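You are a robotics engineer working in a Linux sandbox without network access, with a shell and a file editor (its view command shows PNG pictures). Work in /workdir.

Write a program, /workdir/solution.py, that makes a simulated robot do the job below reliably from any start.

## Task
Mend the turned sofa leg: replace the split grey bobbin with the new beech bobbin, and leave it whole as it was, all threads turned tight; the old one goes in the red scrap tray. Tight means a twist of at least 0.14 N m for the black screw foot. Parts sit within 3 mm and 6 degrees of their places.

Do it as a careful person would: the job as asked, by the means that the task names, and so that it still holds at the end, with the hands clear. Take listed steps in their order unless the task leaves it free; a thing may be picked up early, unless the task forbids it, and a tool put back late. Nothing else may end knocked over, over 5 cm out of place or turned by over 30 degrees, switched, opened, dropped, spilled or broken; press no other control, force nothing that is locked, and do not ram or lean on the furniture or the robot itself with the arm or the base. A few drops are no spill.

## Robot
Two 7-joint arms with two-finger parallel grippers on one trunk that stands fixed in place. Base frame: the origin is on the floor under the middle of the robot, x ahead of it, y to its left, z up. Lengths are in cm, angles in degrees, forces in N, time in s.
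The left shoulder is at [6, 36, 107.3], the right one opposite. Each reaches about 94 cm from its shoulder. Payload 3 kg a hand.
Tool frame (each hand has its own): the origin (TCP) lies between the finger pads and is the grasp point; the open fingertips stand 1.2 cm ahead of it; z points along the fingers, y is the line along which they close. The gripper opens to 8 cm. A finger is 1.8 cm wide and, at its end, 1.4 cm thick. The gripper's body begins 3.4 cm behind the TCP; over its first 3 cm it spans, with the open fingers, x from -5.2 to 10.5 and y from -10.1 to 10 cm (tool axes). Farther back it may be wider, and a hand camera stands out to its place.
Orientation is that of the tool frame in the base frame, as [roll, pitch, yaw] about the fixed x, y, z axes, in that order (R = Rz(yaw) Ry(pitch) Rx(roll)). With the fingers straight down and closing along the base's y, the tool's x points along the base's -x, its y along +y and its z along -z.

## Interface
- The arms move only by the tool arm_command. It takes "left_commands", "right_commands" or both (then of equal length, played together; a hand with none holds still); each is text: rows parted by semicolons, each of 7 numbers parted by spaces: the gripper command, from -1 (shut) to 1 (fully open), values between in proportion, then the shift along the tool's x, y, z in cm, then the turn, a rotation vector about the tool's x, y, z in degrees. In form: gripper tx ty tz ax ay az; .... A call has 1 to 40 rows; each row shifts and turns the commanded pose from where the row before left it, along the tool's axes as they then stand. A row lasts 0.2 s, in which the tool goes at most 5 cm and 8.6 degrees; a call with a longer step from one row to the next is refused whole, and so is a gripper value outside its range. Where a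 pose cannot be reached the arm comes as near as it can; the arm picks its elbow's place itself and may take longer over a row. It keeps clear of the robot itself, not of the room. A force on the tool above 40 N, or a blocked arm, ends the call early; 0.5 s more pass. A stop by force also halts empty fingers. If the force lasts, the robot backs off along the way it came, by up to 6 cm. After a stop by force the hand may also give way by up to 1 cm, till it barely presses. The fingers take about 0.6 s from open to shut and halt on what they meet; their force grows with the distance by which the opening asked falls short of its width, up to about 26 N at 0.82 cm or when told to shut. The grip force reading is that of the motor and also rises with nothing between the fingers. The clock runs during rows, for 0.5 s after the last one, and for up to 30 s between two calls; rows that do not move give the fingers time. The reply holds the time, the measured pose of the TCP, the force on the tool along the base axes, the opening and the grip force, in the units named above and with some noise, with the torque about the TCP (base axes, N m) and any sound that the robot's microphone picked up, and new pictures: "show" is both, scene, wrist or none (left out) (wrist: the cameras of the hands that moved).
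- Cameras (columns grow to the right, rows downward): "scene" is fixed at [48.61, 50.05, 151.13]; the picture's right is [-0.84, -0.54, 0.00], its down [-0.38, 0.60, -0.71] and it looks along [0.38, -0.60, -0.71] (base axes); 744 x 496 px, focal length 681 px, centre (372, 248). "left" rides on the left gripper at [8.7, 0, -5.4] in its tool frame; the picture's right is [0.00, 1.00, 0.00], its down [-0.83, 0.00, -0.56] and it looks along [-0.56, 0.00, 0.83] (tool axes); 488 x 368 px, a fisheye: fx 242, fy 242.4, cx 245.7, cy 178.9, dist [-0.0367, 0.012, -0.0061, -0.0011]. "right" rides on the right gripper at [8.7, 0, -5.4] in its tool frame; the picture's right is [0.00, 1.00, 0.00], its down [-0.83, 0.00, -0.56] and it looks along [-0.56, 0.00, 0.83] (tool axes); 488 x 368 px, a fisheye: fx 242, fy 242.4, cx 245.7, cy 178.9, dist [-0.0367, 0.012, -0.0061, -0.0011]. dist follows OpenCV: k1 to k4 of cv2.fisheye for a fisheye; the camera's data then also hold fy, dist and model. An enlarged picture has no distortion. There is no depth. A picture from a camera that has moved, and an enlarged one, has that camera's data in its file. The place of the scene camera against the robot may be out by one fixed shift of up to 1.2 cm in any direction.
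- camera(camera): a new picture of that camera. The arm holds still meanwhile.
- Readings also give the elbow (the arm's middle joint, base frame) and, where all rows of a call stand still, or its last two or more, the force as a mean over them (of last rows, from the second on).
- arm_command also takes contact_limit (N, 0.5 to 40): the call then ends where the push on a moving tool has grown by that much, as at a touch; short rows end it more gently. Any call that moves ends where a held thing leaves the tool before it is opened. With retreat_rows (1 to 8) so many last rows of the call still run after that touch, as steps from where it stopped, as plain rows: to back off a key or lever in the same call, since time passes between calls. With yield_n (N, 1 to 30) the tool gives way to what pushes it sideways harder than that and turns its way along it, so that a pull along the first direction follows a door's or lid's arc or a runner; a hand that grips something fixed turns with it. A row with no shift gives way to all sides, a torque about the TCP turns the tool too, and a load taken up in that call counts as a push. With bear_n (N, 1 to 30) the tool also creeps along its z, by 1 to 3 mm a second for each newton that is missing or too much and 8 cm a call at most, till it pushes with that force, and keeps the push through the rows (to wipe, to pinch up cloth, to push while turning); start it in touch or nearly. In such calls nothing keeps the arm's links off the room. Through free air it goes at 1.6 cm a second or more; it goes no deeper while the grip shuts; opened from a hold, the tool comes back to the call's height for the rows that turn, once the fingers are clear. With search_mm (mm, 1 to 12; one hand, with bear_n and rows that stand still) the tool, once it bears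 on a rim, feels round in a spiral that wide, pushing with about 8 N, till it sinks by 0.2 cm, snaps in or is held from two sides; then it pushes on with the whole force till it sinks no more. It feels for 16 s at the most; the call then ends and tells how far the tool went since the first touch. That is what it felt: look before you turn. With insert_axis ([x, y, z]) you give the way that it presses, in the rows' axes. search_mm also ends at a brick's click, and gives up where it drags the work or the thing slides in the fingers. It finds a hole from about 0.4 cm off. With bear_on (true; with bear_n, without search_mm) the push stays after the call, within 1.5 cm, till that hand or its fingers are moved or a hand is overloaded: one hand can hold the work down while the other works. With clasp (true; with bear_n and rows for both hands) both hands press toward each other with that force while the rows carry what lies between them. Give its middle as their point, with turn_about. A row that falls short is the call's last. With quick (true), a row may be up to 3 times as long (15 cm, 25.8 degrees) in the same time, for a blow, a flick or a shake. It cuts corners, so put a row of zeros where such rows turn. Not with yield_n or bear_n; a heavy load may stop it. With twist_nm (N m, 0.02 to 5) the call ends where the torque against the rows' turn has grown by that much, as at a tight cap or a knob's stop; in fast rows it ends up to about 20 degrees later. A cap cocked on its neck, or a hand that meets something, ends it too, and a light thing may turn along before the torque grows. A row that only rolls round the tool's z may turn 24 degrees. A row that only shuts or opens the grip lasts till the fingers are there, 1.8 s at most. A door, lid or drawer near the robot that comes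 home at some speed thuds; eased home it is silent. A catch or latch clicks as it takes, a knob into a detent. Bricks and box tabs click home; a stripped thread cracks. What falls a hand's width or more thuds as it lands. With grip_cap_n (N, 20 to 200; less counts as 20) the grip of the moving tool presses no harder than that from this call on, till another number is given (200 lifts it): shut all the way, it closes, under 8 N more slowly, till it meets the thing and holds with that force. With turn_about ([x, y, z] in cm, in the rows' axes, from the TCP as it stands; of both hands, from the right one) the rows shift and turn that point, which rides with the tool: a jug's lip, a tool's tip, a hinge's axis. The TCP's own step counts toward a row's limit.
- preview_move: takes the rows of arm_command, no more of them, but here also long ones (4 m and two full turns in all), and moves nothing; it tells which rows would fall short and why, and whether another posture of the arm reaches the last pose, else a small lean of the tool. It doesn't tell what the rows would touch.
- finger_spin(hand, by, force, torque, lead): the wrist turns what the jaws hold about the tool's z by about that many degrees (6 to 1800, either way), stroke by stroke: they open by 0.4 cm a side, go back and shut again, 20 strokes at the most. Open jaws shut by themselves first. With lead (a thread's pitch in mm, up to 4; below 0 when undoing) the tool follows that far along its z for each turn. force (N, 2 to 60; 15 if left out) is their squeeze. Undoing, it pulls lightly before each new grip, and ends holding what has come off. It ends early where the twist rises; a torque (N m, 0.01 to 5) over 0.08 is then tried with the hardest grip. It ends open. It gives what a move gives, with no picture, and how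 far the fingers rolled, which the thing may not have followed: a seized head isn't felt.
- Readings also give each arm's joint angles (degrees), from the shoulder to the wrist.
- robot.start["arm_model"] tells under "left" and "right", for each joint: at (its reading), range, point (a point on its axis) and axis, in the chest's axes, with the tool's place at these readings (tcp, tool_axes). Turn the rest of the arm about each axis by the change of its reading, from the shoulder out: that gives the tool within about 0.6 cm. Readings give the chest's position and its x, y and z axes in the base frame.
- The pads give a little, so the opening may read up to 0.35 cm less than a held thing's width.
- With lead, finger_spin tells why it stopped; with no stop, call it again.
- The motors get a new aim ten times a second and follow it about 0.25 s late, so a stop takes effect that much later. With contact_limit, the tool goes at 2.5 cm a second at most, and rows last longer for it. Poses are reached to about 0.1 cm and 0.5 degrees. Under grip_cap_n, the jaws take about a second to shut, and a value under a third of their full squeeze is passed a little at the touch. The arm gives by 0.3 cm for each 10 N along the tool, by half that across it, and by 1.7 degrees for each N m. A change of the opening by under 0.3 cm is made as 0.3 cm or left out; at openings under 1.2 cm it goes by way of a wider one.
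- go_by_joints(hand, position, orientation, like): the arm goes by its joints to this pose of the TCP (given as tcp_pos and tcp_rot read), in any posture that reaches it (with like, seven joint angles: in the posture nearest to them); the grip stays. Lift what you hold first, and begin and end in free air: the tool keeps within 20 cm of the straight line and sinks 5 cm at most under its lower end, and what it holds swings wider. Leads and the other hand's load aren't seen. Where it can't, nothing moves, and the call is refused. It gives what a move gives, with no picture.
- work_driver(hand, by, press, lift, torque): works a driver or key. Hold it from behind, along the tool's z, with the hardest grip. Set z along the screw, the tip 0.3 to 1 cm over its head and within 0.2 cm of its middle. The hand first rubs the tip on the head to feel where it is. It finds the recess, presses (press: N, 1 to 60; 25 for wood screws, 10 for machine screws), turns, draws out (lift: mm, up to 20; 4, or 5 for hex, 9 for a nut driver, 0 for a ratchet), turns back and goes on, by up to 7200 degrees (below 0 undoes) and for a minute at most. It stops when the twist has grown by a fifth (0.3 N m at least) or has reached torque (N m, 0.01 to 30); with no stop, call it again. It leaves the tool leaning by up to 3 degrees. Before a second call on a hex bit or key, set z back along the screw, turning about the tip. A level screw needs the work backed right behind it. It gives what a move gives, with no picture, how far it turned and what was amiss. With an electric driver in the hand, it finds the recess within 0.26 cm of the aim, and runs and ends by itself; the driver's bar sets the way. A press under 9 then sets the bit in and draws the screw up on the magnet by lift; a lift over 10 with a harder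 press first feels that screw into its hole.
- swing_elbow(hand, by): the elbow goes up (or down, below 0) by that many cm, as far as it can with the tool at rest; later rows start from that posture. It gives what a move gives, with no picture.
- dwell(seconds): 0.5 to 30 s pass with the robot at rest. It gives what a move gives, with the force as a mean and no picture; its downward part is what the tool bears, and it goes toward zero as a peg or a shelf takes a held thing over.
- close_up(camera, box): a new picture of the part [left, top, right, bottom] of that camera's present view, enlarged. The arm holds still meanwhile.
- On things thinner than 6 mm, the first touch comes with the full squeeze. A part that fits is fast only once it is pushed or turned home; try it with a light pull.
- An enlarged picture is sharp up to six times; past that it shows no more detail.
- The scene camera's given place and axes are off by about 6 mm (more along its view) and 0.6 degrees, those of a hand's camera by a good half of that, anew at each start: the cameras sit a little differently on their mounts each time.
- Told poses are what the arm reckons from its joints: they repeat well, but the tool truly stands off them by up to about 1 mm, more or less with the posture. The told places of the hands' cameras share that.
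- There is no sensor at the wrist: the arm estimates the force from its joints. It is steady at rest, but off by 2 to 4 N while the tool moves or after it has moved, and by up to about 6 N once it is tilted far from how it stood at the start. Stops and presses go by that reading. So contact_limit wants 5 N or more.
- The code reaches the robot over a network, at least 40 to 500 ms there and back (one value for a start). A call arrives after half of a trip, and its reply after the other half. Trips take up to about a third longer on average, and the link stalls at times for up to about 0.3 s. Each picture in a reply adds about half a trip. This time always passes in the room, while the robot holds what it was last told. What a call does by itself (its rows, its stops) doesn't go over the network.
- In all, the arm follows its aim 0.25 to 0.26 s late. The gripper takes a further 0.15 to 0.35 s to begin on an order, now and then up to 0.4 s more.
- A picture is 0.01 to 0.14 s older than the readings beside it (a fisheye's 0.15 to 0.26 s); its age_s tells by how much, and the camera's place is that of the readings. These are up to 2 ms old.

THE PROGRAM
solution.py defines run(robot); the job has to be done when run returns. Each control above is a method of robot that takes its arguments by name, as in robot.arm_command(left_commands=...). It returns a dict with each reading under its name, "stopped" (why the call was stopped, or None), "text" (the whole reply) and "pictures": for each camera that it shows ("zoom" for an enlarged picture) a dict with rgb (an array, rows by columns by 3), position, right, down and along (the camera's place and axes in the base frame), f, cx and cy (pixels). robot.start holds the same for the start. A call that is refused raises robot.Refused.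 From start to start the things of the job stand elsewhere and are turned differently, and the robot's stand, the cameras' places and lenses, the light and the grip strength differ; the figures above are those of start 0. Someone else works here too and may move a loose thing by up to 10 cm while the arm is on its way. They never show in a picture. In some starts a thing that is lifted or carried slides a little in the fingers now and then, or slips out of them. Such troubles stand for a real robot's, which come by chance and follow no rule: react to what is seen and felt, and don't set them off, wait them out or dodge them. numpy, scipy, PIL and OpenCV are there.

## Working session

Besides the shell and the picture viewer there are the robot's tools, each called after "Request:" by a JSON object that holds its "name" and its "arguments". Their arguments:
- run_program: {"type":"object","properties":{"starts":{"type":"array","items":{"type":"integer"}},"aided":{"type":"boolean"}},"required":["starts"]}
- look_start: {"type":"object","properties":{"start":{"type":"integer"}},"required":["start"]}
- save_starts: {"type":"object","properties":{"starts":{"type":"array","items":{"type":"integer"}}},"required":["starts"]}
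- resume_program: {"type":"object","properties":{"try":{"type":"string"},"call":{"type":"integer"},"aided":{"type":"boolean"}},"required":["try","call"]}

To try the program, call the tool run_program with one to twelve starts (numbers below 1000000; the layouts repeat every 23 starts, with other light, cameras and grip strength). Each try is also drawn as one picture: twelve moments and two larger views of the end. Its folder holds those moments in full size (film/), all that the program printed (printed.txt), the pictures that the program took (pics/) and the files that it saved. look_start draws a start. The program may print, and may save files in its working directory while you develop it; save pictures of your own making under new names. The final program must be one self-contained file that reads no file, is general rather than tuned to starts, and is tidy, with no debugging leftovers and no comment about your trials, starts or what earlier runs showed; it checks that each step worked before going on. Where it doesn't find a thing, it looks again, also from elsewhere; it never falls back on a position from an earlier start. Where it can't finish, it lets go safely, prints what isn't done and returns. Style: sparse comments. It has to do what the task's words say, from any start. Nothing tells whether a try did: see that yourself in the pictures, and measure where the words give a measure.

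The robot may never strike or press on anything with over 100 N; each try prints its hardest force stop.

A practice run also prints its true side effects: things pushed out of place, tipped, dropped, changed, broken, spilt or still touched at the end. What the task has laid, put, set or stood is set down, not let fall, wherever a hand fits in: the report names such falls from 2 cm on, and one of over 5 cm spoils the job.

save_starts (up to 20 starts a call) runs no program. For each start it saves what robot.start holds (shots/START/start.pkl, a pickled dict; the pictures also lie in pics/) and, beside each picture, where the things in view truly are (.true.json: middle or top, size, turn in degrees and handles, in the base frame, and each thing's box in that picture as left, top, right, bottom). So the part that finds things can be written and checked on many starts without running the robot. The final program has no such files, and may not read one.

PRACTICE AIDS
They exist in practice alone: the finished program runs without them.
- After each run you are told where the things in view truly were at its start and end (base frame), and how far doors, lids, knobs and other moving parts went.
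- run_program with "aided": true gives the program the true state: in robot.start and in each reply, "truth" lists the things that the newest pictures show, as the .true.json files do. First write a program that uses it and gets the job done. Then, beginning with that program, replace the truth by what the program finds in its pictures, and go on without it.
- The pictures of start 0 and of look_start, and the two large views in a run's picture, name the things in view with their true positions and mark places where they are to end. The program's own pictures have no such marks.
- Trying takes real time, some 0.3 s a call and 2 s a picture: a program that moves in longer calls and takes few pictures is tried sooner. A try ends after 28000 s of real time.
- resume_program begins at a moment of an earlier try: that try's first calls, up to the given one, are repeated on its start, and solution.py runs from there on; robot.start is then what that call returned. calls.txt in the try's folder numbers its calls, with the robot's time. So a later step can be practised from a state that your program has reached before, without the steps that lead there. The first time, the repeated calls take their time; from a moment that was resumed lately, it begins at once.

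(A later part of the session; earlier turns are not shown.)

```bash
cd /workdir && cat src/b_vision.py src/e_find.py
```

```text
# ---------------------------------------------------------------- pictures

CAMERA_AXES = np.array([[0.0, 1.0, 0.0], [-0.8272, 0.0, -0.5619], [-0.5619, 0.0, 0.8272]])
NOMINAL_MOUNT = (np.array([8.7, 0.0, -5.4]), CAMERA_AXES)


class View:
    """An enlarged picture of a hand camera, placed by the tool's pose and the camera's place on it."""

    def __init__(self, picture, tcp, mount):
        self.tcp, self.tool = tcp, np.array([picture["right"], picture["down"], picture["along"]]).T @ CAMERA_AXES
        self.eye, self.axes = tcp + self.tool @ mount[0], mount[1] @ self.tool.T
        self.f, self.centre = picture["f"], np.array([picture["cx"], picture["cy"]]) - 0.5
        self.rgb = np.asarray(picture["rgb"], np.float32)
        self.size = np.array(self.rgb.shape[1::-1])
        tone = cv2.GaussianBlur(np.log(self.rgb + 30), (0, 0), 0.9)
        self.slopes = [cv2.Sobel(tone, cv2.CV_32F, *d, ksize=3) / 8 for d in ((1, 0), (0, 1))]
        self.open = np.ones(self.rgb.shape[:2], np.float32)

    def project(self, points):
        local = (points - self.eye) @ self.axes.T
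        return self.centre + self.f * local[..., :2] / np.maximum(local[..., 2:], 0.1)

    def rays(self, pixels):
        flat = (pixels - self.centre) / self.f
        return np.concatenate([flat, np.ones_like(flat[..., :1])], -1) @ self.axes

    def pixels_per_cm(self, point):
        return self.f / max((point - self.eye) @ self.axes[2], 0.1)

    @staticmethod
    def sample(image, pixels):
        flat = np.asarray(pixels, np.float32).reshape(-1, 2)
        rows = np.pad(flat, ((0, -len(flat) % 1024), (0, 0))).reshape(-1, 1024, 2)
        values = cv2.remap(image, rows, None, cv2.INTER_LINEAR).reshape(-1, *image.shape[2:])
        return values[:len(flat)].reshape(*pixels.shape[:-1], *image.shape[2:])

    def sees(self, pixels):
        return self.sample(self.open, pixels) > 0.99

    def contrast(self, pixels, normals):
        """The colour step across each normal, less what runs along the edge."""
        dx, dy = (self.sample(s, pixels) for s in self.slopes)
        nx, ny = normals[..., :1], normals[..., 1:]
        across = np.linalg.norm(dx * nx + dy * ny, axis=-1)
        return np.maximum(across - np.linalg.norm(dy * nx - dx * ny, axis=-1), 0)

    def edge_normals(self, points, tangents):
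        pixels = self.project(points)
        along = unit(self.project(points + 0.01 * tangents) - pixels)
        return pixels, np.stack([along[..., 1], -along[..., 0]], -1)

    def hide(self, boxes, origin, axes):
        """Marks what lies behind the boxes (n x 3 x 2, in the given frame) as unseen."""
        pixels = (grid(np.arange(0, self.size[0], 4), np.arange(0, self.size[1], 4))[:, :2] + 1.5)
        ways = (self.rays(pixels) @ axes)[:, None, :, None]
        reach = (boxes - ((self.eye - origin) @ axes)[:, None]) / np.where(abs(ways) < 1e-9, 1e-9, ways)
        enter, leave = reach.min(-1).max(-1), reach.max(-1).min(-1)
        hit = ((enter < leave) & (enter > 0)).any(1).reshape(-1, len(np.arange(0, self.size[1], 4))).T
        self.open *= 1 - cv2.resize(hit.astype(np.float32), tuple(self.size), interpolation=cv2.INTER_NEAREST)


def edge_scores(view, points, tangents, shifts):
    """For each shift of the model edges: how well the picture bears them out, and the share in sight."""
    normals = view.edge_normals(points, tangents)[1]
    pixels = view.project(points + shifts[:, None])
    seen = view.sees(pixels)
    strength = view.contrast(pixels, normals)
    return (seen * strength / (strength + 0.02)).sum(1) / (seen.sum(1) + 0.15 * len(points)), seen.mean(1)


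def edge_pulls(view, edges, place, axes, limit):
    """For each point of a model's edges: pixels per shift and turn, pixels to the nearest edge, trust, in sight."""
    points, tangents = edges(view, place, axes)
    pixels, normals = view.edge_normals(points, tangents)
    steps = np.arange(-limit - 1, limit + 1.01, 0.5)
    profile = view.contrast(pixels[:, None] + steps[:, None] * normals[:, None], normals[:, None])
    peaks = (profile[:, 1:-1] >= profile[:, :-2]) & (profile[:, 1:-1] > profile[:, 2:])
    best = 1 + np.argmax(peaks * np.sqrt(profile[:, 1:-1]) * np.exp(-(steps[1:-1] / limit) ** 2), 1)
    rows = np.arange(len(best))
    before, peak, after = (profile[rows, best + k] for k in (-1, 0, 1))
    miss = steps[best] + np.clip(0.25 * (after - before) / (2 * peak - before - after + 1e-9), -0.5, 0.5)
    seen = view.sees(pixels)
    trust = seen * peaks[rows, best - 1] * np.clip(peak / 0.02 - 0.2, 0, 1)
    pull = np.stack([((view.project(points + 0.01 * e) - pixels) * normals).sum(1) for e in np.eye(3)], 1) / 0.01
    return np.c_[pull, np.cross(points - place, pull)], miss, trust, seen


def fit_edges(views, edges, place, axes, spread, ranges=(5, 3, 2, 2)):
    """Pulls a model onto the pictures' edges; spread bounds its shift (cm) and turn (degrees) per base axis.

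    Returns the place, the axes and the share of the visible model edges that were found.
    """
    scale = np.r_[spread[:3], np.radians(spread[3:])]
    total, share = np.zeros(6), 0.0
    for limit in ranges:
        design, miss, trust, seen = map(np.concatenate, zip(*(edge_pulls(v, edges, place, axes, limit) for v in views)))
        design, step = design * scale, np.zeros(6)
        for _ in range(6):
            weight = trust / (1 + ((miss - design @ step) / (0.4 * limit)) ** 2) ** 2
            step = np.linalg.solve(design.T @ (design * weight[:, None]) + np.eye(6),
                                   design.T @ (weight * miss) - total)
        total += step
        share = float(((abs(miss - design @ step) < 1.3) * (trust > 0.4)).sum() / max(seen.sum(), 0.4 * len(seen)))
        place = place + step[:3] * scale[:3]
        axes = Rotation.from_rotvec(step[3:] * scale[3:]).as_matrix() @ axes
    return place, axes, share


def segments(ends, count):
    ends = np.asarray(ends, float)
    part = (np.arange(count) + 0.5)[:, None, None] / count
    points = ends[:, 0] + part * (ends[:, 1] - ends[:, 0])
    return points.reshape(-1, 3), np.tile(unit(ends[:, 1] - ends[:, 0]), (count, 1))


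def circle(radius, height, count):
    angle = np.linspace(0, 2 * np.pi, count, endpoint=False)
    points = np.c_[radius * np.cos(angle), radius * np.sin(angle), np.full(count, height)]
    return points, np.c_[-np.sin(angle), np.cos(angle), np.zeros(count)]


def rigid(points, tangents):
    return lambda view, place, axes: (place + points @ axes.T, tangents @ axes.T)


# ---------------------------------------------------------------- finding things

STANCES = np.array([turn(heading(yaw), lean) @ UP for lean, span, count in
                    ((0, 360, 1), (22, 360, 6), (45, 360, 10), (68, 360, 15), (90, 180, 9))
                    for yaw in np.arange(count) * span / count])
MAIN_STANCES = [UP, *(heading(yaw) for yaw in range(0, 180, 30))]
LOOSELY = (0.3, 0.3, 0.3, 8, 8, 8)


def plan_view(view, centre, radius, height, cell=0.2):
    """The picture laid onto a level plane: the cells' places, their colours, and which are in sight."""
    ticks = np.arange(-radius, radius, cell)
    places = (at_height(centre, height) + grid(ticks, ticks)).reshape(len(ticks), -1, 3)
    pixels = view.project(places)
    return places, view.sample(cv2.blur(view.rgb, (3, 3)), pixels), view.sees(pixels)


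def table_colour(view):
    rgb = view.rgb[::4, ::4][view.open[::4, ::4] > 0] + 1
    warmth, redness = np.log(rgb[:, 0] / rgb[:, 2]), np.log(rgb[:, 0] / rgb[:, 1])
    wood = (warmth > 0.2) & (warmth < 1.1) & (redness < 0.55) & (rgb[:, 1] > 30)
    return np.median(rgb[wood] if wood.sum() > 50 else rgb, 0)


def blobs(places, mask, bridge):
    """The patches of a mask on a plan view, largest first: centre, yaw of the short side, sides, area."""
    cell = places[1, 0, 0] - places[0, 0, 0]
    mask = cv2.morphologyEx(mask.astype(np.uint8), cv2.MORPH_OPEN, np.ones((3, 3)))
    count, labels = cv2.connectedComponents(cv2.dilate(mask, np.ones((bridge, bridge))))
    found = []
    for label in range(1, count):
        points = places[(labels == label) & (mask > 0)]
        centre, sides, yaw = cv2.minAreaRect(points[:, :2].astype(np.float32))
        found.append((np.r_[centre, 0], yaw + 90 * (sides[0] > sides[1]), sorted(sides), len(points) * cell ** 2))
    return sorted(found, key=lambda blob: -blob[3])


def square_edges(half_x, half_y, count):
    corners = np.array([[1, 1, 0], [-1, 1, 0], [-1, -1, 0], [1, -1, 0]]) * [half_x, half_y, 0]
    after = np.roll(corners, -1, 0)
    return segments(np.stack([corners + 0.1 * (after - corners), after - 0.1 * (after - corners)], 1), count)


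def best_shift(view, edges, place, axes, shifts):
    scores = edge_scores(view, *edges(view, place, axes), shifts)[0]
    return scores.max(), place + shifts[scores.argmax()]


def level_shifts(view, place, radius, pixels=1.3):
    ticks = np.arange(-radius, radius, pixels / view.pixels_per_cm(place))
    return grid(ticks, ticks)


def fit_oblong(view, edges, centre, yaw, radius):
    shifts = level_shifts(view, centre, radius)
    tries = [(*best_shift(view, edges, centre, turn(UP, a), shifts), a) for a in yaw + np.arange(-9, 10, 3)]
    _, centre, yaw = max(tries, key=lambda t: t[0])
    centre, axes, share = fit_edges([view], edges, centre, turn(UP, yaw), [0.5, 0.5, 0.05, 0, 0, 3])
    return centre, np.degrees(np.arctan2(axes[1, 0], axes[0, 0])), share


def find_plate(view, centre, radius):
    """The middle of the blue base plate, whose two ends show beside the leg, or None."""
    places, rgb, seen = plan_view(view, centre, radius, PLATE_TOP)
    tint = (rgb + 1) / table_colour(view)
    blue = cv2.blur((seen & (tint[..., 2] > 2.0 * tint[..., 0])).astype(np.float32), (15, 33))
    both = np.minimum(np.roll(blue, 21, 1), np.roll(blue, -21, 1)) * (np.hypot(places[..., 0], places[..., 1]) < 87)
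    guess = places.reshape(-1, 3)[both.argmax()]
    middle, _, share = fit_oblong(view, rigid(*square_edges(*PLATE_HALF, 16)), guess, 0.0, 2.0)
    return at_height(middle, 0) if both.max() > 0.2 and share > 0.45 else None


def find_tray(view, bench, centre, radius):
    """The red tray: its middle and yaw, or None."""
    places, rgb, seen = plan_view(view, centre, radius, TRAY_RIM - 0.5)
    tint = (rgb + 1) / table_colour(view)
    red = seen & (tint[..., 0] > 1.7 * tint[..., 1]) & (bench.inside(places) > -2)
    for middle, yaw, sides, area in blobs(places, red, 5)[:1]:
        if area > 35 and sides[1] > 8.5:
            edges = rigid(*map(np.vstack, zip(*(square_edges(h, h, 16) for h in (TRAY_HALF, TRAY_HALF - 0.3)))))
            middle, yaw, share = fit_oblong(view, edges, at_height(middle, TRAY_RIM), yaw, 2.5)
            inner = abs((places - middle) @ turn(UP, yaw))[..., :2].max(-1) < TRAY_HALF + 1.3
            if share > 0.35 and (red & inner).sum() > 0.85 * red.sum():
                return at_height(middle, 0), yaw
    return None


def colour_mismatch(view, part, place, axes):
    """How unlike the part's colour the picture is inside its outline; 1 is as far as light and shade take it."""
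    rim = part.silhouette(view, place, axes, 24)[0]
    pixels = view.project(np.vstack([place + k * (rim - place) for k in (0.6, 0.72, 0.84)]))
    seen = view.sees(pixels)
    if seen.mean() < 0.4:
        return np.inf
    off = np.log((np.median(view.sample(view.rgb, pixels[seen]), 0) + 1) / table_colour(view) / part.colour)
    return float(np.hypot(np.linalg.norm(off - off.mean()) / 0.3, off.mean() / 0.6)) / part.gloss


@dataclass
class Sighting:
    centre: np.ndarray
    axis: np.ndarray
    share: float
    mismatch: float

    @property
    def merit(self):
        return self.share - 0.15 * self.mismatch


def judge(views, part, place, axis, spread, ranges=(5, 3, 2, 2)):
    place, axes, share = fit_edges(views, part.edges, place, axes_along(axis), spread, ranges)
    return Sighting(place, axes[:, 2], share, min(colour_mismatch(view, part, place, axes) for view in views))


def convincing(sightings, share=0.6, mismatch=1.0):
    good = [s for s in sightings if s.share > share and s.mismatch < mismatch]
    return max(good, key=lambda s: s.merit, default=None)


def sight_near(view, part, centre, radius, spread=(0.3, 0.3, 0.1, 1, 1, 3)):
    """The part within a small radius of where it is thought to be, and turned as thought, or None."""
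    place = best_shift(view, part.edges, centre, axes_along(part.axis), level_shifts(view, centre, radius))[1]
    return convincing([judge([view], part, place, part.axis, spread)], mismatch=1.4)


def sight_on_axis(view, part, centre, span):
    """The upright part, within a span above or below a place, or None."""
    place = best_shift(view, part.edges, centre, np.eye(3), grid([0], [0], np.arange(-span, span, 0.04)))[1]
    return convincing([judge([view], part, place, UP, (0.1, 0.1, 0.15, 0, 0, 0))], 0.5)


def sight_anywhere(view, part, bench, centre, radius, stances):
    """What looks most like the part on the table within the radius, or None."""
    busy = sum(np.linalg.norm(s, axis=-1) ** 2 for s in view.slopes) > 0.025 ** 2
    window = int(2.3 * part.radius * view.pixels_per_cm(at_height(centre, TABLE)))
    busy = cv2.boxFilter(busy * view.open, -1, (window, window), normalize=False) / window
    others = np.array([part_block(p, p.centre, p.axis) for p in bench.parts if p is not part
                       and p.where in ("table", "tray") and p.centre is not None] + [block(bench.leg, 0, radius=1)])
    ticks, starts = np.arange(-radius + 3, radius, 6.0), []
    for tile in at_height(centre, TABLE + 1) + grid(ticks, ticks):
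        shifts = level_shifts(view, tile, 3, 1.8)
        shifts = shifts[(view.sample(busy, view.project(tile + shifts)) > 3) & (bench.inside(tile + shifts) > -3)
                        & (gaps(tile + shifts, others).min(1) > -0.5)]
        for axis in stances if len(shifts) else ():
            place = at_height(tile, TABLE + part.rest_height(axis))
            points, tangents = part.edges(view, place, axes_along(axis))
            scores = edge_scores(view, points[::2], tangents[::2], shifts)[0]
            starts.append((scores.max(), place + shifts[scores.argmax()], axis))
    starts.sort(key=lambda s: -s[0])
    return convincing([judge([view], part, place, axis, LOOSELY) for _, place, axis in starts[:50]], 0.55)


def shows_hole(view, part, centre, end):
    """Whether the face at that end of the part has a dark hole in its middle."""
    hole, face = (np.median(view.sample(view.rgb, view.project(centre + ring[0] @ axes_along(end).T)))
                  for ring in (circle(0.2, part.height / 2 - 0.1, 16), circle(0.85, part.height / 2, 16)))
    return hole < 0.75 * face


def sight_closely(views, part, centre, floor):
    """The part about a point, whichever way it lies, from close pictures of it, or None."""
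    shifts, starts = level_shifts(views[0], centre, 1.3, 2.0), []
    for axis in STANCES if part.reversible else np.vstack([STANCES, -STANCES]):
        place = at_height(centre, floor + part.rest_height(axis))
        scores, places = zip(*(best_shift(view, part.edges, place, axes_along(axis), shifts) for view in views))
        starts.append((sum(scores) + 0.1 * (abs(axis[2]) == 1), places[0], axis))
    starts.sort(key=lambda s: -s[0])
    seen = convincing([judge(views, part, place, axis, LOOSELY, (8, 5, 3, 2, 2)) for _, place, axis in starts[:12]])
    if seen and not part.bored:
        view, end = max(product(views, (seen.axis, -seen.axis)), key=lambda o: unit(o[0].eye - seen.centre) @ o[1])
        seen.axis = -end if shows_hole(view, part, seen.centre, end) else end
    return seen


def sight_in_hand(view, part, offset, axis):
    """The held part, allowing that it has slid or swung between the pads, or None."""
    place, tool = view.tcp + view.tool @ offset, view.tool
    shifts = grid(np.arange(-1, 1.01, 0.04), [0], np.arange(-1, 1.01, 0.08)) @ np.c_[
        view.axes[1], tool[:, 1], view.axes[2]].T
    starts = []
    for swing in range(-24, 25, 4):
        leaning = turn(tool[:, 1], swing) @ tool @ axis
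        starts.append((*best_shift(view, part.edges, place, axes_along(leaning), shifts), leaning))
    starts.sort(key=lambda s: -s[0])
    found = [judge([view], part, place, leaning, [0.3, 0.3, 0.3, 3, 3, 3]) for _, place, leaning in starts[:4]]
    return max((s for s in found if s.share > 0.55), key=lambda s: s.share, default=None)
```

```bash
cd /workdir && cat src/g_plan.py; cat devhook.py | head -150; ls runs | tail -14; ls runs/046_start243 | head -80
```

```text
# ---------------------------------------------------------------- choosing poses

RING_TILT, LEAST_TILT, MOST_TILT, SAFE_LEAN = 40.0, -30.0, 44.0, 35.0
TIP_GAP, ENOUGH_ROOM, LEAST_ROOM = 0.2, 1.2, 0.3


def opening_for(part):
    return 2 * part.radius + 1.3


def grip_pose(part, centre, axis, az, tilt, roll=0.0, back=0.0, rise=0.0):
    """The open hand about a resting part, its fingertips no lower than what the part rests on."""
    pose = Pose(centre - (back + 0.1 * np.sign(tilt)) * heading(az), az, tilt, roll)
    across = pose.axes[:, 1]
    upward = UP - across[2] * across
    sunk = centre[2] - part.rest_height(axis) + TIP_GAP - pose.fingers(opening_for(part))[:, 2].min()
    return pose.moved((max(sunk, 0.2) + rise) * upward / upward[2])


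def room_for(arm, pose, opening, blocks, least=-np.inf):
    """The smaller of the arm's slack and the hand's clearance; exact only down to the least that is of use."""
    room = min(ENOUGH_ROOM, arm.slack(pose), arm.slack(pose.moved(5 * UP)))
    if room >= least:
        room = min(room, clearance(pose.fingers(opening), blocks))
    if room >= least:
        body = pose.body()
        room = min(room, clearance(body, blocks), 3 * (body[:, 2].min() - TABLE))
    return room


def best_pose(options, opening, blocks, least=LEAST_ROOM):
    """Of (cost, arm, pose) options the one with most room for its cost, as (arm, pose), or None."""
    best, best_score = None, -np.inf
    for cost, arm, pose in sorted(options, key=lambda option: option[0]):
        if ENOUGH_ROOM - cost <= best_score:
            break
        room = room_for(arm, pose, opening, blocks, max(least, best_score + cost))
        if room >= least and room - cost > best_score:
            best, best_score = (arm, pose), room - cost
    return best


def swings(arm, point, tilt):
    """Azimuths for the hand at a point, each with a cost."""
    span = range(-20, 290, 10) if tilt < 26 else range(-24, 67, 6)
    return [(0.004 * abs(swing), arm.outward(point) + arm.sign * swing) for swing in span]


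def working_grips(arms, part, centre):
    """Grips from which a standing part can go straight onto the rod."""
    tilt = RING_TILT if part.bored else 0.0
    return [(cost + 0.4 * rank, arm, grip_pose(part, centre, UP, az, tilt))
            for rank, arm in enumerate(arms) for cost, az in swings(arm, centre, tilt)]


def standing_tilt(part, axis):
    """For a part's axis in the hand: the tilt of the hand that stands it up best, and the lean that is left."""
    tilts = np.arange(LEAST_TILT, MOST_TILT + 1)
    cosines = np.sin(np.radians(tilts)) * axis[0] - np.cos(np.radians(tilts)) * axis[2]
    cosines = abs(cosines) if part.reversible else cosines
    return tilts[cosines.argmax()], np.degrees(np.arccos(min(cosines.max(), 1)))


def bite(part, pose):
    """How far inside the rims of both pads the part's widest points lie."""
    x, y, z = ((part.centre - pose.tcp + part.skin @ axes_along(part.axis).T) @ pose.axes).T
    inside = np.min([0.9 - abs(x), 1.2 - z, z + 0.6], 0)
    return min((inside - 6 * (side.max() - side)).max() for side in (y, -y))


def any_grip(arms, part, blocks):
    """A grip on a part that is hard to reach or does not stand, to set it down better: (arm, pose), or None."""
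    def pose_of(arm, x):
        return grip_pose(part, part.centre, part.axis, arm.outward(part.centre) + arm.sign * x[0], *x[1:])

    def fault(x, arm):
        pose = pose_of(arm, x)
        if arm.slack(pose) < 0 or (pose.tilt > 26 and x[0] > 70):
            return 1000 + abs(pose.tilt) / 50 - min(arm.slack(pose), 0)
        axis, room = part.axis @ pose.axes, room_for(arm, pose, opening_for(part), blocks)
        skew = np.degrees(np.arcsin(min(abs(axis[1]), 1)))
        lean = standing_tilt(part, axis)[1]
        return (0.02 * min(skew, 25) + 0.015 * max(lean - 10, 0) + 1.5 * (lean > SAFE_LEAN) + 0.001 * x[0]
                - 2 * min(bite(part, pose), 0.6) - room + 100 * max(LEAST_ROOM + 0.05 - room, 0))

    bounds = [(-26, 70), (0, MOST_TILT)] if part.stands() else [(-26, 296), (LEAST_TILT, MOST_TILT)]
    bounds += [(-14, 14), (-0.3, 0.9), (0, 0.6)]
    found = [(differential_evolution(fault, bounds, (arm,), popsize=12, maxiter=60, tol=0, polish=False), arm)
             for arm in arms]
    return best_pose([(result.fun, arm, pose_of(arm, result.x)) for result, arm in found if result.fun < 1000],
                     opening_for(part), blocks)


def set_down_poses(arm, spot, tilts):
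    """Poses that rest the held part on a spot; the first tilt is liked best."""
    options = []
    for tilt in tilts:
        level = Pose(spot, 0.0, tilt)
        under_part = arm.held.rest_height(level.axes @ arm.held_axis) - (level.axes @ arm.offset)[2]
        height = spot[2] + max(under_part, spot[2] + TIP_GAP - level.fingers(0)[:, 2].min())
        for cost, az in swings(arm, spot, tilt):
            pose = Pose(spot, az, tilt)
            pose = replace(pose, tcp=at_height(spot - pose.axes @ arm.offset, height))
            options.append((cost + 0.08 * abs(tilt - tilts[0]), arm, pose))
    return options


def free_spots(bench, radius):
    """Free places on the table, best first: near the leg, but well off other things and the table's edges."""
    spots = bench.leg + grid(np.arange(-22, 11, 1.5), np.arange(-19, 23, 1.5), [TABLE])
    blocks = bench.blocks()
    if bench.tray is not None:
        blocks = np.vstack([blocks, block(bench.tray, TRAY_RIM, (TRAY_HALF, TRAY_HALF), bench.tray_yaw)])
    gap, inside = gaps(spots, blocks).min(1) - radius, bench.inside(spots) - radius
    cost = 0.1 * np.linalg.norm((spots - bench.leg)[:, :2], axis=1) + np.maximum(4 - gap, 0) + np.maximum(6 - inside, 0)
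    return [spots[k] for k in np.argsort(cost) if gap[k] > 1.2 and inside[k] > 2]


def route(arm, goal):
    """Poses from where the hand is to the goal; wide turns are made on the spot, with the hand upright."""
    start = arm.pose
    near = at_height(arm.shoulder + 66 * heading(arm.outward(goal.tcp)), max(start.tcp[2], goal.tcp[2]))
    ways = [[Pose(place, start.az), Pose(place, goal.az)] for place in (start.tcp, goal.tcp, near)]
    if abs(goal.az - start.az) < 70 or max(abs(start.tilt), abs(goal.tilt)) < 5:
        ways.insert(0, [])
    routes = [[start] + [p for a, b in zip([start, *way], [*way, goal]) for p in a.steps_to(b, 2.5)] for way in ways]
    enough = min(LEAST_ROOM, arm.slack(start), arm.slack(goal)) - 0.2
    return max(routes, key=lambda poses: min(enough, *map(arm.slack, poses)))


def viewpoint(arm, target, eyes):
    """A pose that has the target in view from the first of the eyes that the arm can reach."""
    def worth(option):
        rank, pose = option
        aside = angle_between(pose.axes @ arm.mount[1][2], target - pose.tcp - pose.axes @ arm.mount[0])
        return 3 * min(arm.slack(pose), 1.5) - 0.1 * max(aside - 15, 0) - 0.3 * rank

    poses = [(rank + swing / 40 + abs(tilt - 34) / 50, Pose(eye, arm.outward(eye) + arm.sign * swing, tilt))
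             for rank, eye in enumerate(eyes) for swing in (0, 30, 60) for tilt in (34, MOST_TILT, 25, 15, 0)]
    return max(((rank, p.moved(-p.axes @ arm.mount[0])) for rank, p in poses), key=worth)[1]


def slant_eyes(target, bearings):
    return [target + 13 * heading(bearing) + 15 * UP for bearing in bearings]


# ---- development hooks
import pickle as _pk, time as _tm, traceback as _tb, base64 as _b64
np.set_printoptions(precision=2, suppress=True, linewidth=200)
_S = dict(n=0, truth={}, clock=0.0, job=None, step=0, armcall=0, cap=2500, base=0)
_RESUME = None
_NAMES = {'new bobbin': 'new beech', 'split bobbin': 'split', 'collar': 'collar', 'baluster': 'baluster', 'bead': 'bead', 'ferrule': 'ferrule', 'foot': 'foot'}
_LOG = open('dev.txt', 'w'); _JL = open('joints.txt', 'w')
def _p(*a): print('%6.1f' % _S['clock'], *a, file=_LOG, flush=True)
def _true(part):
    for k, t in _S['truth'].items():
        if _NAMES[part.name] in k: return np.array(t['centre']), t.get('tilt')
class _Cap(Exception): pass
class _Robot:
    def __init__(s, r): s._r = r; s.start = dict(r.start); s.Refused = r.Refused; s.calls = 0
    def __getattr__(s, name):
        def call(**k):
            if _S['clock'] > _S['cap']: raise _Cap()
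            r = getattr(s._r, name)(**k); s.calls += 1
            _S['clock'] = r.get('clock', _S['clock'])
            if name == 'close_up':
                _S['truth'] = {t['name']: t for t in r.get('truth', [])}; _S['pic'] = r['pictures']['zoom']
            else: _S['armcall'] = s.calls
            a = _S['job'].arm; sd = a.side
            if name != 'close_up': print(s.calls, '%.1f' % _S['clock'], name[:5], sd[0], np.array(r[sd + '_tcp_pos']), 'err', np.array(r[sd + '_tcp_pos']) - a.pose.tcp, 'az%.0f t%.0f' % (a.pose.az, a.pose.tilt), np.round(r[sd + '_joint angles']).astype(int), np.round(r[sd + '_elbow']).astype(int), np.round(r[sd + '_wrist_force']).astype(int), r[sd + '_grip_width'], file=_JL, flush=True)
            if r.get('stopped'): _p('   call', s.calls, name, 'stopped:', r['stopped'][16:75], r.get(_S['job'].arm.side + '_tcp_pos'))
            for l in r['text'].split('\n'):
                if 'sound' in l or 'heard' in l or 'first touch' in l: _p('   call', s.calls, l[:100])
            return r
        return call
_look = Arm.look
def _look2(self, centre, radius, hide_hand=True):
    v = _look(self, centre, radius, hide_hand); _S['n'] += 1; j = _S['job']
    who = [f.name for f in _tb.extract_stack() if hasattr(Job, f.name) and f.name not in ('bring', 'advance')]
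    _pk.dump(dict(pic=_S['pic'], tcp=self.tcp, mount=self.mount, width=self.width, truth=_S['truth'], who=who, centre=centre, radius=radius, side=self.side, tag=_S.get('tag'),
                  held=self.held and (self.held.name, self.offset, self.held_axis), leg=j.bench.leg, leg_yaw=0, tray=j.bench.tray, tray_yaw=j.bench.tray_yaw,
                  parts=[(p.name, p.where, p.centre, p.axis) for p in j.bench.parts]), open('v%03d.pkl' % _S['n'], 'wb'))
    _p('  view', _S['n'], '/'.join(who), 'call', j.robot.calls)
    return v
Arm.look = _look2
def _wrap_sight(name):
    f = globals()[name]
    def g(view, part, *a, **k):
        t0 = _tm.process_time(); s = f(view, part, *a, **k); t = _true(part)
        _p('   ', name, part.name, 'None' if s is None else '%s ax%s share %.2f mis %.2f' % (s.centre, s.axis, s.share, s.mismatch),
           '' if t is None else ('err %s' % (s.centre - t[0]) if s else 'true %s' % t[0]), '' if t is None else 'tilt %s' % t[1], '%.1fs' % (_tm.process_time() - t0))
        return s
    globals()[name] = g
for _n in [n for n in list(globals()) if n.startswith('sight_')]: _wrap_sight(_n)
def _wrap_fn(name):
    f = globals()[name]
    def g(*a, **k):
        r = f(*a, **k)
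        _p('   ', name, (r[0][0], round(r[1], 2)) if name == 'camera_mount' else r and (r[0].side, 'bite %.2f' % bite(a[1], r[1]), 'room %.2f' % room_for(*r, opening_for(a[1]), a[2]), 'lean', standing_tilt(a[1], a[1].axis @ r[1].axes)) if name == 'any_grip' else r); return r
    globals()[name] = g
for _n in ('find_plate', 'find_tray', 'camera_mount', 'any_grip'): _wrap_fn(_n)
def _wrap_job(name):
    f = getattr(Job, name)
    def g(self, *a, **k):
        _p(name, *[getattr(x, 'name', None) or ('%s az%.0f t%.0f r%.0f' % (x.tcp, x.az, x.tilt, x.roll) if isinstance(x, Pose) else '') for x in a], self.arm.side, 'call', self.robot.calls)
        try: r = f(self, *a, **k)
        except Trouble as e: _p('TROUBLE in', name, e); raise
        if name in ('comes_free', 'set_down', 'grasp'): _p('   ->', r, 'w', self.arm.width, self.arm.tcp)
        return r
    setattr(Job, name, g)
for _n in ('survey', 'search', 'unscrew', 'lift_off', 'pick_up', 'scrap', 'screw_on', 'thread', 'park', 'tighten', 'finish', 'look_round', 'grasp', 'set_down', 'comes_free'): _wrap_job(_n)
def _dump(j):
    def arm(a):
        d = {k: v for k, v in vars(a).items() if k not in ('robot', 'held', 'pose', 'home', 'poised', 'lens')}
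        return dict(d, held=a.held and a.held.name, pose=(a.pose.tcp, a.pose.az, a.pose.tilt, a.pose.roll), lens={k: (np.zeros((*v.shape[:2], 0)) if k == 'rgb' else v) for k, v in a.lens.items()})
    return dict(step=_S['step'], call=_S['base'] + _S['armcall'], side=j.arm.side, strokes=j.strokes, th=j.tight_height, arms={a.side: arm(a) for a in (j.right, j.left)},
                bench=(j.bench.leg, j.bench.tray, j.bench.tray_yaw), parts=[(p.where, p.centre, p.axis) for p in j.bench.parts])
_advance = Job.advance
def _advance2(self, part, goal):
    _pk.dump(_dump(self), open('state%04d.pkl' % (_S['base'] + _S['armcall']), 'wb')); _p('STATE', _S['base'] + _S['armcall'], part.name, part.where, goal)
    return _advance(self, part, goal)
Job.advance = _advance2
_init = Job.__init__
def _init2(self, robot):
    _S['job'] = self; d = _RESUME and _pk.loads(_b64.b64decode(_RESUME))
    if d: robot.start['pictures'] = {s: a['lens'] for s, a in d['arms'].items()}
    _init(self, robot)
    if d:
        _S['base'] = d['call']; _S['first'] = d['step']; _S['clock'] = robot.start['clock']; _S['cap'] += _S['clock']
        self.bench.leg, self.bench.tray, self.bench.tray_yaw = d['bench']; self.strokes = d['strokes']; self.tight_height = d.get('th', 84.1); self.arm = getattr(self, d['side'])
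        for p, s in zip(self.bench.parts, d['parts']): p.where, p.centre, p.axis = s
        for s, a in d['arms'].items():
            arm = getattr(self, s); vars(arm).update(a); arm.pose = Pose(*a['pose']); arm.held = next((p for p in self.bench.parts if p.name == a['held']), None)
Job.__init__ = _init2
_steps = Job.steps
def _steps2(self):
    def wrap(k, f):
        def g(): _S['step'] = k; f()
        return g
    out = [(n, wrap(k, f)) for k, (n, f) in enumerate(_steps(self))]; self.survey = out[0][1]
    return out[_S.get('first', 0):]
Job.steps = _steps2
_run = run
def run(robot):
    try: _run(_Robot(robot))
    except _Cap: print('CAPPED')
    print('clock', _S['clock'])
045_start251
045_start255
046_start242
046_start243
046_start244
046_start245
046_start247
046_start248
046_start249
046_start250
046_start252
046_start253
046_start258
046_start269
calls.txt
dev.txt
film
film.png
joints.txt
pics
printed.txt
solution.py
state0021.pkl
state0081.pkl
state0086.pkl
state0093.pkl
state0098.pkl
state0105.pkl
state0110.pkl
state0117.pkl
state0123.pkl
state0130.pkl
state0135.pkl
state0141.pkl
state0156.pkl
state0166.pkl
state0176.pkl
state0183.pkl
state0191.pkl
state0250.pkl
state0260.pkl
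state0269.pkl
state0279.pkl
state0286.pkl
state0294.pkl
state0303.pkl
state0312.pkl
state0321.pkl
state0330.pkl
state0340.pkl
state0349.pkl
state0359.pkl
state0368.pkl
state0379.pkl
state0388.pkl
v001.pkl
v002.pkl
v003.pkl
v004.pkl
v005.pkl
v006.pkl
v007.pkl
v008.pkl
v009.pkl
v010.pkl
v011.pkl
v012.pkl
v013.pkl
v014.pkl
v015.pkl
v016.pkl
v017.pkl
v018.pkl
v019.pkl
v020.pkl
v021.pkl
v022.pkl
v023.pkl
v024.pkl
v025.pkl
v026.pkl
v027.pkl
v028.pkl
v029.pkl
v030.pkl
v031.pkl
v032.pkl
v033.pkl
v034.pkl
v035.pkl
v036.pkl
v037.pkl
v038.pkl
v039.pkl
```

```bash
cd /workdir && sed -n '/STATE 141/,/STATE 312/p' runs/046_start243/dev.txt | cut -c1-190; awk '$1>=166 && $1<=176 || $1>=191 && $1<=203 || $1>=269 && $1<=279 || $1>=294 && $1<=303' runs/046_start243/joints.txt | cut -c1-170; cat dev.py
```

```text
 277.1 STATE 141 split bobbin hand tray
 277.1 scrap split bobbin right call 141
 283.4   view 12 scrap/locate_tray/look_down/look call 146
 283.4     find_tray (array([ 73.76, -12.33,   0.  ]), np.float64(-0.25686294143074195))
 283.4 set_down split bobbin [ 73.74 -12.31  75.65] az-47 t35 r0   right call 146
 295.2    -> None w 5.48 [ 73.65 -12.33  79.9 ]
 299.3   view 13 scrap/locate_tray/look_down/look call 155
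 299.3     find_tray (array([ 73.8 , -12.32,   0.  ]), np.float64(179.62457885468038))
 302.6   view 14 scrap/examine/look_down/look call 157
 302.6     sight_closely split bobbin [ 73.51 -12.31  74.63] ax[ 0.01 -0.    1.  ] share 0.78 mis 0.30 err [0.01 0.09 0.03] tilt 0 2.5s
 302.6 STATE 156 new bobbin table leg
 302.6 pick_up new bobbin right call 157
 310.5   view 15 pick_up/look call 161
 310.5     sight_near new bobbin [59.08  0.66 74.32] ax[ 0.01 -0.    1.  ] share 0.86 mis 0.16 err [-0.02  0.06  0.12] tilt 0 0.8s
 312.8 grasp new bobbin [58.99  0.63 74.7 ] az23 t40 r0  right call 162
 319.6    -> None w 4.64 [58.96  0.58 78.84]
 319.6 STATE 166 new bobbin hand leg
 319.6 thread new bobbin right call 166
 324.4   view 16 thread/check_hold call 170
 324.4     sight_in_hand new bobbin [73.53 -0.04 85.78] ax[-0.13 -0.05  0.99] share 0.56 mis 0.23 err [ 0.03 -0.04 -0.52] tilt 5 0.8s
 332.3    call 173 arm_command stopped:  (right hand): the force on the tool changed by as much as  [76.42, 1.47, 82.71]
 335.1    call 175 arm_command stopped:  (right hand): the force on the tool changed by as much as  [76.42, 1.47, 83.28]
 336.9 TROUBLE in thread the new bobbin did not go down the rod
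 336.9 STATE 176 new bobbin hand leg
 336.9 park new bobbin right call 176
 336.9 set_down new bobbin [63.36 -2.51 75.26] az36 t40 r0    right call 176
 346.3    -> None w 6.24 [63.37 -2.48 79.43]
 349.9   view 17 park/examine/look_down/look call 184
 349.9     sight_closely new bobbin [63.45 -2.51 74.33] ax[ 0.01 -0.01  1.  ] share 0.81 mis 0.11 err [-0.05  0.09  0.13] tilt 0 2.6s
 349.9 STATE 183 new bobbin table leg
 349.9 pick_up new bobbin right call 184
 356.2   view 18 pick_up/look call 187
 356.2     sight_near new bobbin [63.47 -2.54 74.34] ax[ 0.01 -0.    1.  ] share 0.89 mis 0.02 err [-0.03  0.06  0.14] tilt 0 1.2s
 358.9 grasp new bobbin [63.39 -2.6  74.7 ] az36 t40 r0  right call 188
 364.5    -> None w 4.68 [63.39 -2.66 78.89]
 364.5 STATE 191 new bobbin hand leg
 364.5 thread new bobbin right call 191
 371.4   view 19 thread/check_hold call 197
 371.4     sight_in_hand new bobbin None true [73.5  0.  86.3] tilt 7 0.5s
 378.2    call 200 arm_command stopped:  (right hand): the force on the tool changed by as much as  [76.47, 1.45, 83.9]
 381.0    call 202 arm_command stopped:  (right hand): the force on the tool changed by as much as  [76.47, 1.44, 83.92]
 382.6 TROUBLE in thread the new bobbin did not go down the rod
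 382.6 look_round right call 203
 388.0   view 20 look_round/locate_tray/look_down/look call 207
 388.0     find_tray (array([ 73.48, -12.3 ,   0.  ]), np.float64(89.53669736466193))
 396.8   view 21 look_round/examine/look_down/look call 213
 396.8     sight_closely collar [70.9  18.48 73.52] ax[ 0.04 -0.    1.  ] share 0.92 mis 0.43 err [ 0.   -0.02  0.02] tilt 0 2.1s
 407.3   view 22 look_round/examine/look_down/look call 219
 407.3     sight_closely baluster [ 62.05 -13.04  73.52] ax[ 0.01 -0.01 -1.  ] share 0.90 mis 0.34 err [-0.05  0.06 -0.78] tilt 0 4.0s
 419.2   view 23 look_round/examine/look call 224
 419.2     sight_closely baluster [ 62.06 -12.99  74.33] ax[0.02 0.07 1.  ] share 0.70 mis 0.36 err [-0.04  0.11  0.03] tilt 0 8.7s
 440.4   view 24 look_round/examine/look_down/look call 232
 440.4     sight_closely bead [65.05 12.47 73.66] ax[ 0.03 -0.02  1.  ] share 0.85 mis 0.20 err [-0.05 -0.03  0.06] tilt 0 2.3s
 446.5   view 25 look_round/examine/look_down/look call 235
 446.5     sight_closely ferrule None true [70.3 10.2 73.5] tilt 0 2.2s
 446.5 search ferrule right call 235
 453.0   view 26 look_round/search/height_on_rod call 238
 453.0     sight_on_axis ferrule None true [70.3 10.2 73.5] tilt 0 0.0s
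 457.7   view 27 look_round/search/look_down/look call 241
 457.7     sight_anywhere ferrule [64.27  4.76 74.25] ax[0.47 0.88 0.07] share 0.71 mis 0.75 err [-6.03 -5.44  0.75] tilt 0 4.0s
 464.3   view 28 look_round/search/look_down/look call 243
 464.3     sight_anywhere ferrule [70.25 10.1  73.1 ] ax[-0.15  0.16  0.98] share 0.76 mis 0.12 err [-0.05 -0.1  -0.4 ] tilt 0 4.8s
 472.8   view 29 look_round/search/examine/look_down/look call 246
 472.8     sight_closely ferrule [70.27 10.23 73.44] ax[0.09 0.01 1.  ] share 0.91 mis 0.26 err [-0.03  0.03 -0.06] tilt 0 2.3s
 477.7   view 30 look_round/examine/look_down/look call 248
 477.7     sight_closely foot [66.44  5.05 73.73] ax[-0.09  0.02  1.  ] share 0.99 mis 0.29 err [ 0.04  0.05 -0.17] tilt 0 3.5s
 484.9   view 31 look_round/examine/look call 251
 484.9     sight_closely foot [66.38  5.05 73.91] ax[0.03 0.02 1.  ] share 0.99 mis 0.20 err [-0.02  0.05  0.01] tilt 0 6.4s
 484.9 STATE 250 new bobbin hand leg
 484.9 park new bobbin right call 251
 484.9 set_down new bobbin [63.37 -2.54 74.7 ] az36 t40 r0    right call 251
 498.3    call 254 arm_command stopped: 0 (right hand): the force on the tool changed by as much as [63.38, -2.51, 75.22]
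 500.8    call 256 arm_command stopped:  (right hand): the force on the tool changed by as much as  [63.35, -2.55, 75.22]
 503.5    -> None w 6.32 [63.37 -2.53 78.9 ]
 507.1   view 32 park/examine/look_down/look call 261
 507.1     sight_closely new bobbin [63.34 -2.44 74.34] ax[ 0.01 -0.    1.  ] share 0.75 mis 0.09 err [-0.06  0.06  0.14] tilt 0 2.6s
 507.1 STATE 260 new bobbin table leg
 507.1 pick_up new bobbin right call 261
 513.2   view 33 pick_up/look call 264
 513.2     sight_near new bobbin [63.35 -2.44 74.36] ax[0.01 0.   1.  ] share 0.91 mis 0.06 err [-0.05  0.06  0.16] tilt 0 0.9s
 515.8 grasp new bobbin [63.27 -2.5  74.7 ] az36 t40 r0  right call 265
 522.5    -> None w 4.68 [63.25 -2.49 78.87]
 522.5 STATE 269 new bobbin hand leg
 522.5 thread new bobbin right call 269
 527.0   view 34 thread/check_hold call 273
 527.0     sight_in_hand new bobbin [73.5  -0.01 86.25] ax[0.04 0.06 1.  ] share 0.59 mis 0.31 err [-0.   -0.01 -0.05] tilt 7 0.7s
 533.9    call 276 arm_command stopped:  (right hand): the force on the tool changed by as much as  [76.42, 1.53, 84.01]
 536.7    call 278 arm_command stopped:  (right hand): the force on the tool changed by as much as  [76.41, 1.53, 84.05]
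 538.2 TROUBLE in thread the new bobbin did not go down the rod
 538.2 STATE 279 new bobbin hand leg
 538.2 park new bobbin right call 279
 538.2 set_down new bobbin [63.38 -2.49 74.76] az36 t40 r0    right call 279
 545.1    call 282 arm_command stopped:  (right hand): the force on the tool changed by as much as  [63.38, -2.42, 74.89]
 547.9    -> None w 6.34 [63.33 -2.51 78.99]
 551.4   view 35 park/examine/look_down/look call 287
 551.4     sight_closely new bobbin [63.43 -2.38 74.35] ax[0.01 0.   1.  ] share 0.74 mis 0.08 err [0.03 0.02 0.15] tilt 0 2.8s
 551.4 STATE 286 new bobbin table leg
 551.4 pick_up new bobbin right call 287
 557.8   view 36 pick_up/look call 290
 557.8     sight_near new bobbin [63.43 -2.36 74.33] ax[0.01 0.   1.  ] share 0.91 mis 0.05 err [0.03 0.04 0.13] tilt 0 1.0s
 560.2 grasp new bobbin [63.35 -2.42 74.7 ] az36 t40 r0  right call 291
 565.8    -> None w 4.68 [63.32 -2.43 78.96]
 565.8 STATE 294 new bobbin hand leg
 565.8 thread new bobbin right call 294
 570.4   view 37 thread/check_hold call 298
 570.4     sight_in_hand new bobbin [73.52 -0.05 86.31] ax[ 0. -0.  1.] share 0.81 mis 0.29 err [0.02 0.05 0.11] tilt 0 1.2s
 583.1 STATE 303 collar table leg
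 583.1 pick_up collar right call 303
 588.4   view 38 pick_up/look call 307
 588.4     sight_near collar [70.87 18.52 73.51] ax[ 0.01 -0.    1.  ] share 0.85 mis 0.15 err [-0.03  0.02  0.01] tilt 0 1.1s
 591.0 grasp collar [70.77 18.5  74.7 ] az10 t40 r0  right call 308
 597.7    -> None w 4.22 [70.77 18.48 78.93]
 597.7 STATE 312 collar hand leg
166 319.6 arm_c r [58.96  0.58 78.84] err [-0.03 -0.05 -0.06] az23 t40 [  62   47  -29  123  -12  -25 -142] [ 23 -13 123] [ 1 -1  0] 4.64
167 321.6 arm_c r [67.21  0.31 84.57] err [-0.04  0.09  0.1 ] az26 t40 [  42   42  -17  111  -27  -14 -144] [ 28 -20 125] [ 2 -2  1] 4.64
168 323.0 arm_c r [73.45 -0.07 87.43] err [0.   0.01 0.13] az28 t40 [  23   44    1   99  -34   -4 -150] [ 32 -25 124] [0 0 0] 4.64
169 324.4 arm_c r [73.43 -0.05 86.79] err [-0.02  0.03  0.09] az28 t40 [  24   45    0   99  -34   -5 -150] [ 32 -25 124] [2 1 0] 4.64
171 327.3 arm_c r [76.31  1.58 86.98] err [-0.05  0.08  0.12] az28 t40 [  22   49    4   91  -29    0 -156] [ 33 -25 122] [ 0  1 -1] 4.64
172 329.9 arm_c r [76.41  1.41 85.31] err [ 0.05 -0.09  0.08] az28 t40 [  22   51    3   90  -29   -2 -156] [ 33 -24 121] [ 4 -1  0] 4.64
173 332.3 arm_c r [76.42  1.47 82.71] err [ 0.06 -0.03  5.73] az28 t40 [  24   55    0   88  -30   -3 -154] [ 34 -23 119] [  2   1 -10] 4.64
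174 333.5 arm_c r [76.42  1.47 83.28] err [0.   0.   0.47] az29 t40 [  23   54    2   88  -30   -3 -155] [ 34 -24 119] [ 2 -1 -6] 4.64
175 335.1 arm_c r [76.42  1.47 83.28] err [0.   0.   6.69] az29 t40 [  23   54    1   88  -31   -3 -154] [ 34 -24 119] [-1 -4 -2] 4.64
176 336.9 arm_c r [76.36  1.57 87.88] err [-0.06  0.1   0.02] az29 t41 [  19   49    7   91  -32    1 -156] [ 33 -26 122] [ 1 -1  0] 4.64
191 364.5 arm_c r [63.39 -2.66 78.89] err [-0.   -0.06 -0.01] az36 t40 [  34   46  -12  117  -32  -26 -153] [ 30 -21 123] [0 0 0] 4.68
192 366.6 arm_c r [70.11 -0.86 85.4 ] err [0.01 0.06 0.  ] az31 t40 [  27   43   -4  106  -35  -11 -149] [ 31 -24 125] [ 2  0 -2] 4.64
193 367.6 swing r [70.07 -0.87 85.43] err [-0.03  0.05  0.03] az31 t40 [  27   43   -4  106  -35  -11 -149] [ 31 -24 125] [ 1  0 -2] 4.64
194 368.9 arm_c r [73.41  0.   87.37] err [-0.04  0.08  0.07] az28 t40 [  23   44    1   99  -35   -4 -149] [ 32 -25 124] [0 0 1] 4.64
195 370.0 swing r [73.4  -0.01 87.28] err [-0.05  0.07 -0.02] az28 t40 [  23   44    1   99  -35   -4 -149] [ 32 -25 124] [0 0 0] 4.64
196 371.4 arm_c r [73.41 -0.03 86.72] err [-0.04  0.05  0.02] az28 t40 [  23   45    0   99  -35   -5 -149] [ 32 -25 124] [1 0 0] 4.64
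198 374.0 arm_c r [76.34  1.57 86.3 ] err [-0.02  0.1   0.  ] az28 t40 [  22   50    4   90  -30    0 -156] [ 33 -25 121] [2 0 0] 4.64
199 376.4 arm_c r [76.43  1.39 84.87] err [ 0.07 -0.08  0.07] az28 t40 [  22   52    2   90  -30   -2 -155] [ 34 -24 120] [5 0 1] 4.64
200 378.2 arm_c r [76.47  1.45 83.9 ] err [ 0.11 -0.02  7.48] az28 t40 [  24   53    1   89  -30   -2 -154] [ 34 -24 120] [ 0  0 -2] 4.64
201 379.4 arm_c r [76.47  1.44 83.94] err [ 0.   -0.01 -0.06] az29 t40 [  23   53    2   89  -31   -2 -154] [ 34 -24 120] [ 3  0 -5] 4.64
202 381.0 arm_c r [76.47  1.44 83.92] err [ 0.   -0.01  7.36] az29 t40 [  23   53    1   89  -31   -3 -154] [ 34 -24 120] [ 3 -1  0] 4.64
203 382.6 arm_c r [76.32  1.47 87.24] err [-0.15  0.03 -0.06] az29 t41 [  19   49    6   91  -32    0 -156] [ 33 -25 122] [ 0  0 -1] 4.64
269 522.5 arm_c r [63.25 -2.49 78.87] err [-0.02  0.01 -0.03] az36 t40 [  33   46   -9  118  -27  -25 -159] [ 30 -22 124] [1 0 0] 4.68
270 524.4 arm_c r [70.06 -0.79 85.5 ] err [0.  0.1 0.1] az31 t40 [  26   42   -2  107  -30  -10 -155] [ 31 -24 125] [ 1  1 -2] 4.64
271 525.5 arm_c r [73.4  -0.07 87.39] err [-0.05  0.01  0.09] az28 t40 [  24   44    0  100  -29   -5 -154] [ 32 -25 124] [2 0 1] 4.64
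272 527.0 arm_c r [73.43 -0.01 86.76] err [-0.02  0.07  0.06] az28 t40 [  24   45    0  100  -29   -5 -154] [ 32 -24 124] [1 0 1] 4.64
274 529.8 arm_c r [76.36  1.64 86.44] err [-0.02  0.12  0.08] az28 t40 [  23   50    3   91  -25   -1 -159] [ 33 -24 121] [2 0 0] 4.64
275 532.2 arm_c r [76.35  1.58 84.86] err [-0.03  0.06  0.08] az28 t40 [  24   52    2   90  -26   -2 -158] [ 33 -24 120] [ 3 -1  0] 4.64
276 533.9 arm_c r [76.42  1.53 84.01] err [0.04 0.01 7.52] az28 t40 [  23   53    2   89  -26   -2 -158] [ 34 -24 120] [ 2 -1 -2] 4.64
277 535.1 arm_c r [76.42  1.53 84.04] err [ 0.    0.   -0.07] az28 t40 [  23   53    2   89  -26   -2 -158] [ 34 -24 120] [ 3 -3 -4] 4.64
278 536.7 arm_c r [76.41  1.53 84.05] err [-0.01  0.    7.42] az28 t40 [  23   53    2   89  -27   -2 -157] [ 34 -24 120] [ 1 -3  0] 4.64
279 538.2 arm_c r [76.35  1.62 87.34] err [-0.06  0.09 -0.02] az28 t40 [  22   49    3   91  -27    0 -157] [ 33 -24 122] [ 0  0 -1] 4.64
294 565.8 arm_c r [63.32 -2.43 78.96] err [-0.03 -0.01  0.06] az36 t40 [  32   46   -8  117  -27  -25 -159] [ 30 -22 124] [ 2 -1  0] 4.68
295 567.8 arm_c r [70.09 -0.85 85.45] err [0.01 0.01 0.05] az31 t40 [  26   42   -3  107  -29  -11 -154] [ 31 -24 125] [ 0  0 -1] 4.68
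296 569.0 arm_c r [73.44 -0.07 87.31] err [-0.01  0.01  0.01] az28 t40 [  24   44    0  100  -29   -5 -154] [ 32 -25 124] [ 0 -2  0] 4.68
297 570.4 arm_c r [73.41 -0.1  86.67] err [-0.04 -0.02 -0.03] az28 t40 [  24   45    0  100  -29   -5 -154] [ 32 -24 124] [ 1 -1 -1] 4.68
299 573.7 arm_c r [76.29  1.51 86.24] err [-0.05  0.04  0.03] az28 t40 [  22   50    4   90  -29   -1 -156] [ 33 -25 121] [ 1 -1 -1] 4.68
300 576.1 arm_c r [76.35  1.47 84.67] err [ 0.01  0.   -0.02] az28 t40 [  22   52    3   90  -29   -2 -155] [ 34 -24 120] [ 3 -2  0] 4.68
301 580.3 arm_c r [76.42  1.5  76.5 ] err [0.08 0.03 0.07] az28 t40 [  25   63   -1   82  -30   -6 -152] [ 35 -23 114] [2 1 1] 4.68
302 581.5 arm_c r [76.42  1.49 76.5 ] err [0.08 0.02 0.07] az28 t40 [  25   63   -1   82  -30   -6 -152] [ 35 -23 114] [2 1 0] 6.28
303 583.1 arm_c r [76.34  1.55 87.11] err [-0.    0.08  0.01] az28 t40 [  22   49    4   91  -27    0 -158] [ 33 -24 122] [2 1 0] 6.28
import pickle,glob,json,time
exec(''.join(open(f).read() for f in sorted(glob.glob('/workdir/src/[a-h]_*.py'))))
def draw(view,sets,scale=1):
    im=cv2.resize(view.rgb.astype(np.uint8),None,fx=scale,fy=scale,interpolation=cv2.INTER_CUBIC)
    for k,P in enumerate(sets):
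        for u in view.project(P): cv2.circle(im,tuple(np.round((u+.5)*scale-.5).astype(int).tolist()),1,[(0,255,0),(255,0,255),(0,255,255)][k%3],-1)
    return im
def sheet(ims,cols,path='/workdir/my/a.png'):
    h,w=ims[0].shape[:2]; M=np.zeros((h*-(-len(ims)//cols),w*cols,3),np.uint8)
    for i,im in enumerate(ims): M[i//cols*h:i//cols*h+im.shape[0],i%cols*w:i%cols*w+im.shape[1]]=im
    cv2.imwrite(path,M[...,::-1])
np.set_printoptions(precision=2,suppress=True,linewidth=170)
def loadv(path, hide=True):
    d=pickle.load(open(path,'rb')); v=View(d['pic'],d['tcp'],d['mount'])
    new,stack=leg_parts(); b=Bench([new,*stack]); b.leg,b.leg_yaw,b.tray,b.tray_yaw=d['leg'],d['leg_yaw'],d['tray'],d['tray_yaw']
    for p,(n,w,c,a) in zip(b.parts,d['parts']): p.where,p.centre,p.axis=w,c,a
    if hide and 'calibrate' not in d['who']: v.hide(np.vstack([finger_boxes(d['width']),BODY_BOXES[:1]]),v.tcp,v.tool)
    if hide and d['who'][-1]=='look': v.hide(b.leg_boxes(),b.leg,np.eye(3))
    return d,v,b
def shaded(v):
    return (v.rgb*(0.6+0.4*v.open[...,None])+(1-v.open[...,None])*[0,40,0]).astype(np.uint8)
NAMES = {'new bobbin': 'new beech', 'split bobbin': 'split', 'collar': 'collar', 'baluster': 'baluster', 'bead': 'bead', 'ferrule': 'ferrule', 'foot': 'foot'}
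def true_of(d,part):
    for k,t in d['truth'].items():
        if NAMES[part.name] in k: return np.array(t['centre']),t['tilt']
def index(pat='runs/017_*'):
    out=[]
    for r in sorted(glob.glob(pat)):
        for l in open(r+'/dev.txt'):
            w=l.split()
            if len(w)>3 and w[1]=='view': out.append((r+'/v%03d.pkl'%int(w[2]),w[3]))
    return out
def crop(v,c,sets,h=100,scale=2):
    im=draw(v,sets,scale); u=(v.project(c)*scale).astype(int)
    return np.pad(im,((h,h),(h,h),(0,0)))[max(u[1],0):max(u[1],0)+2*h,max(u[0],0):max(u[0],0)+2*h]
```

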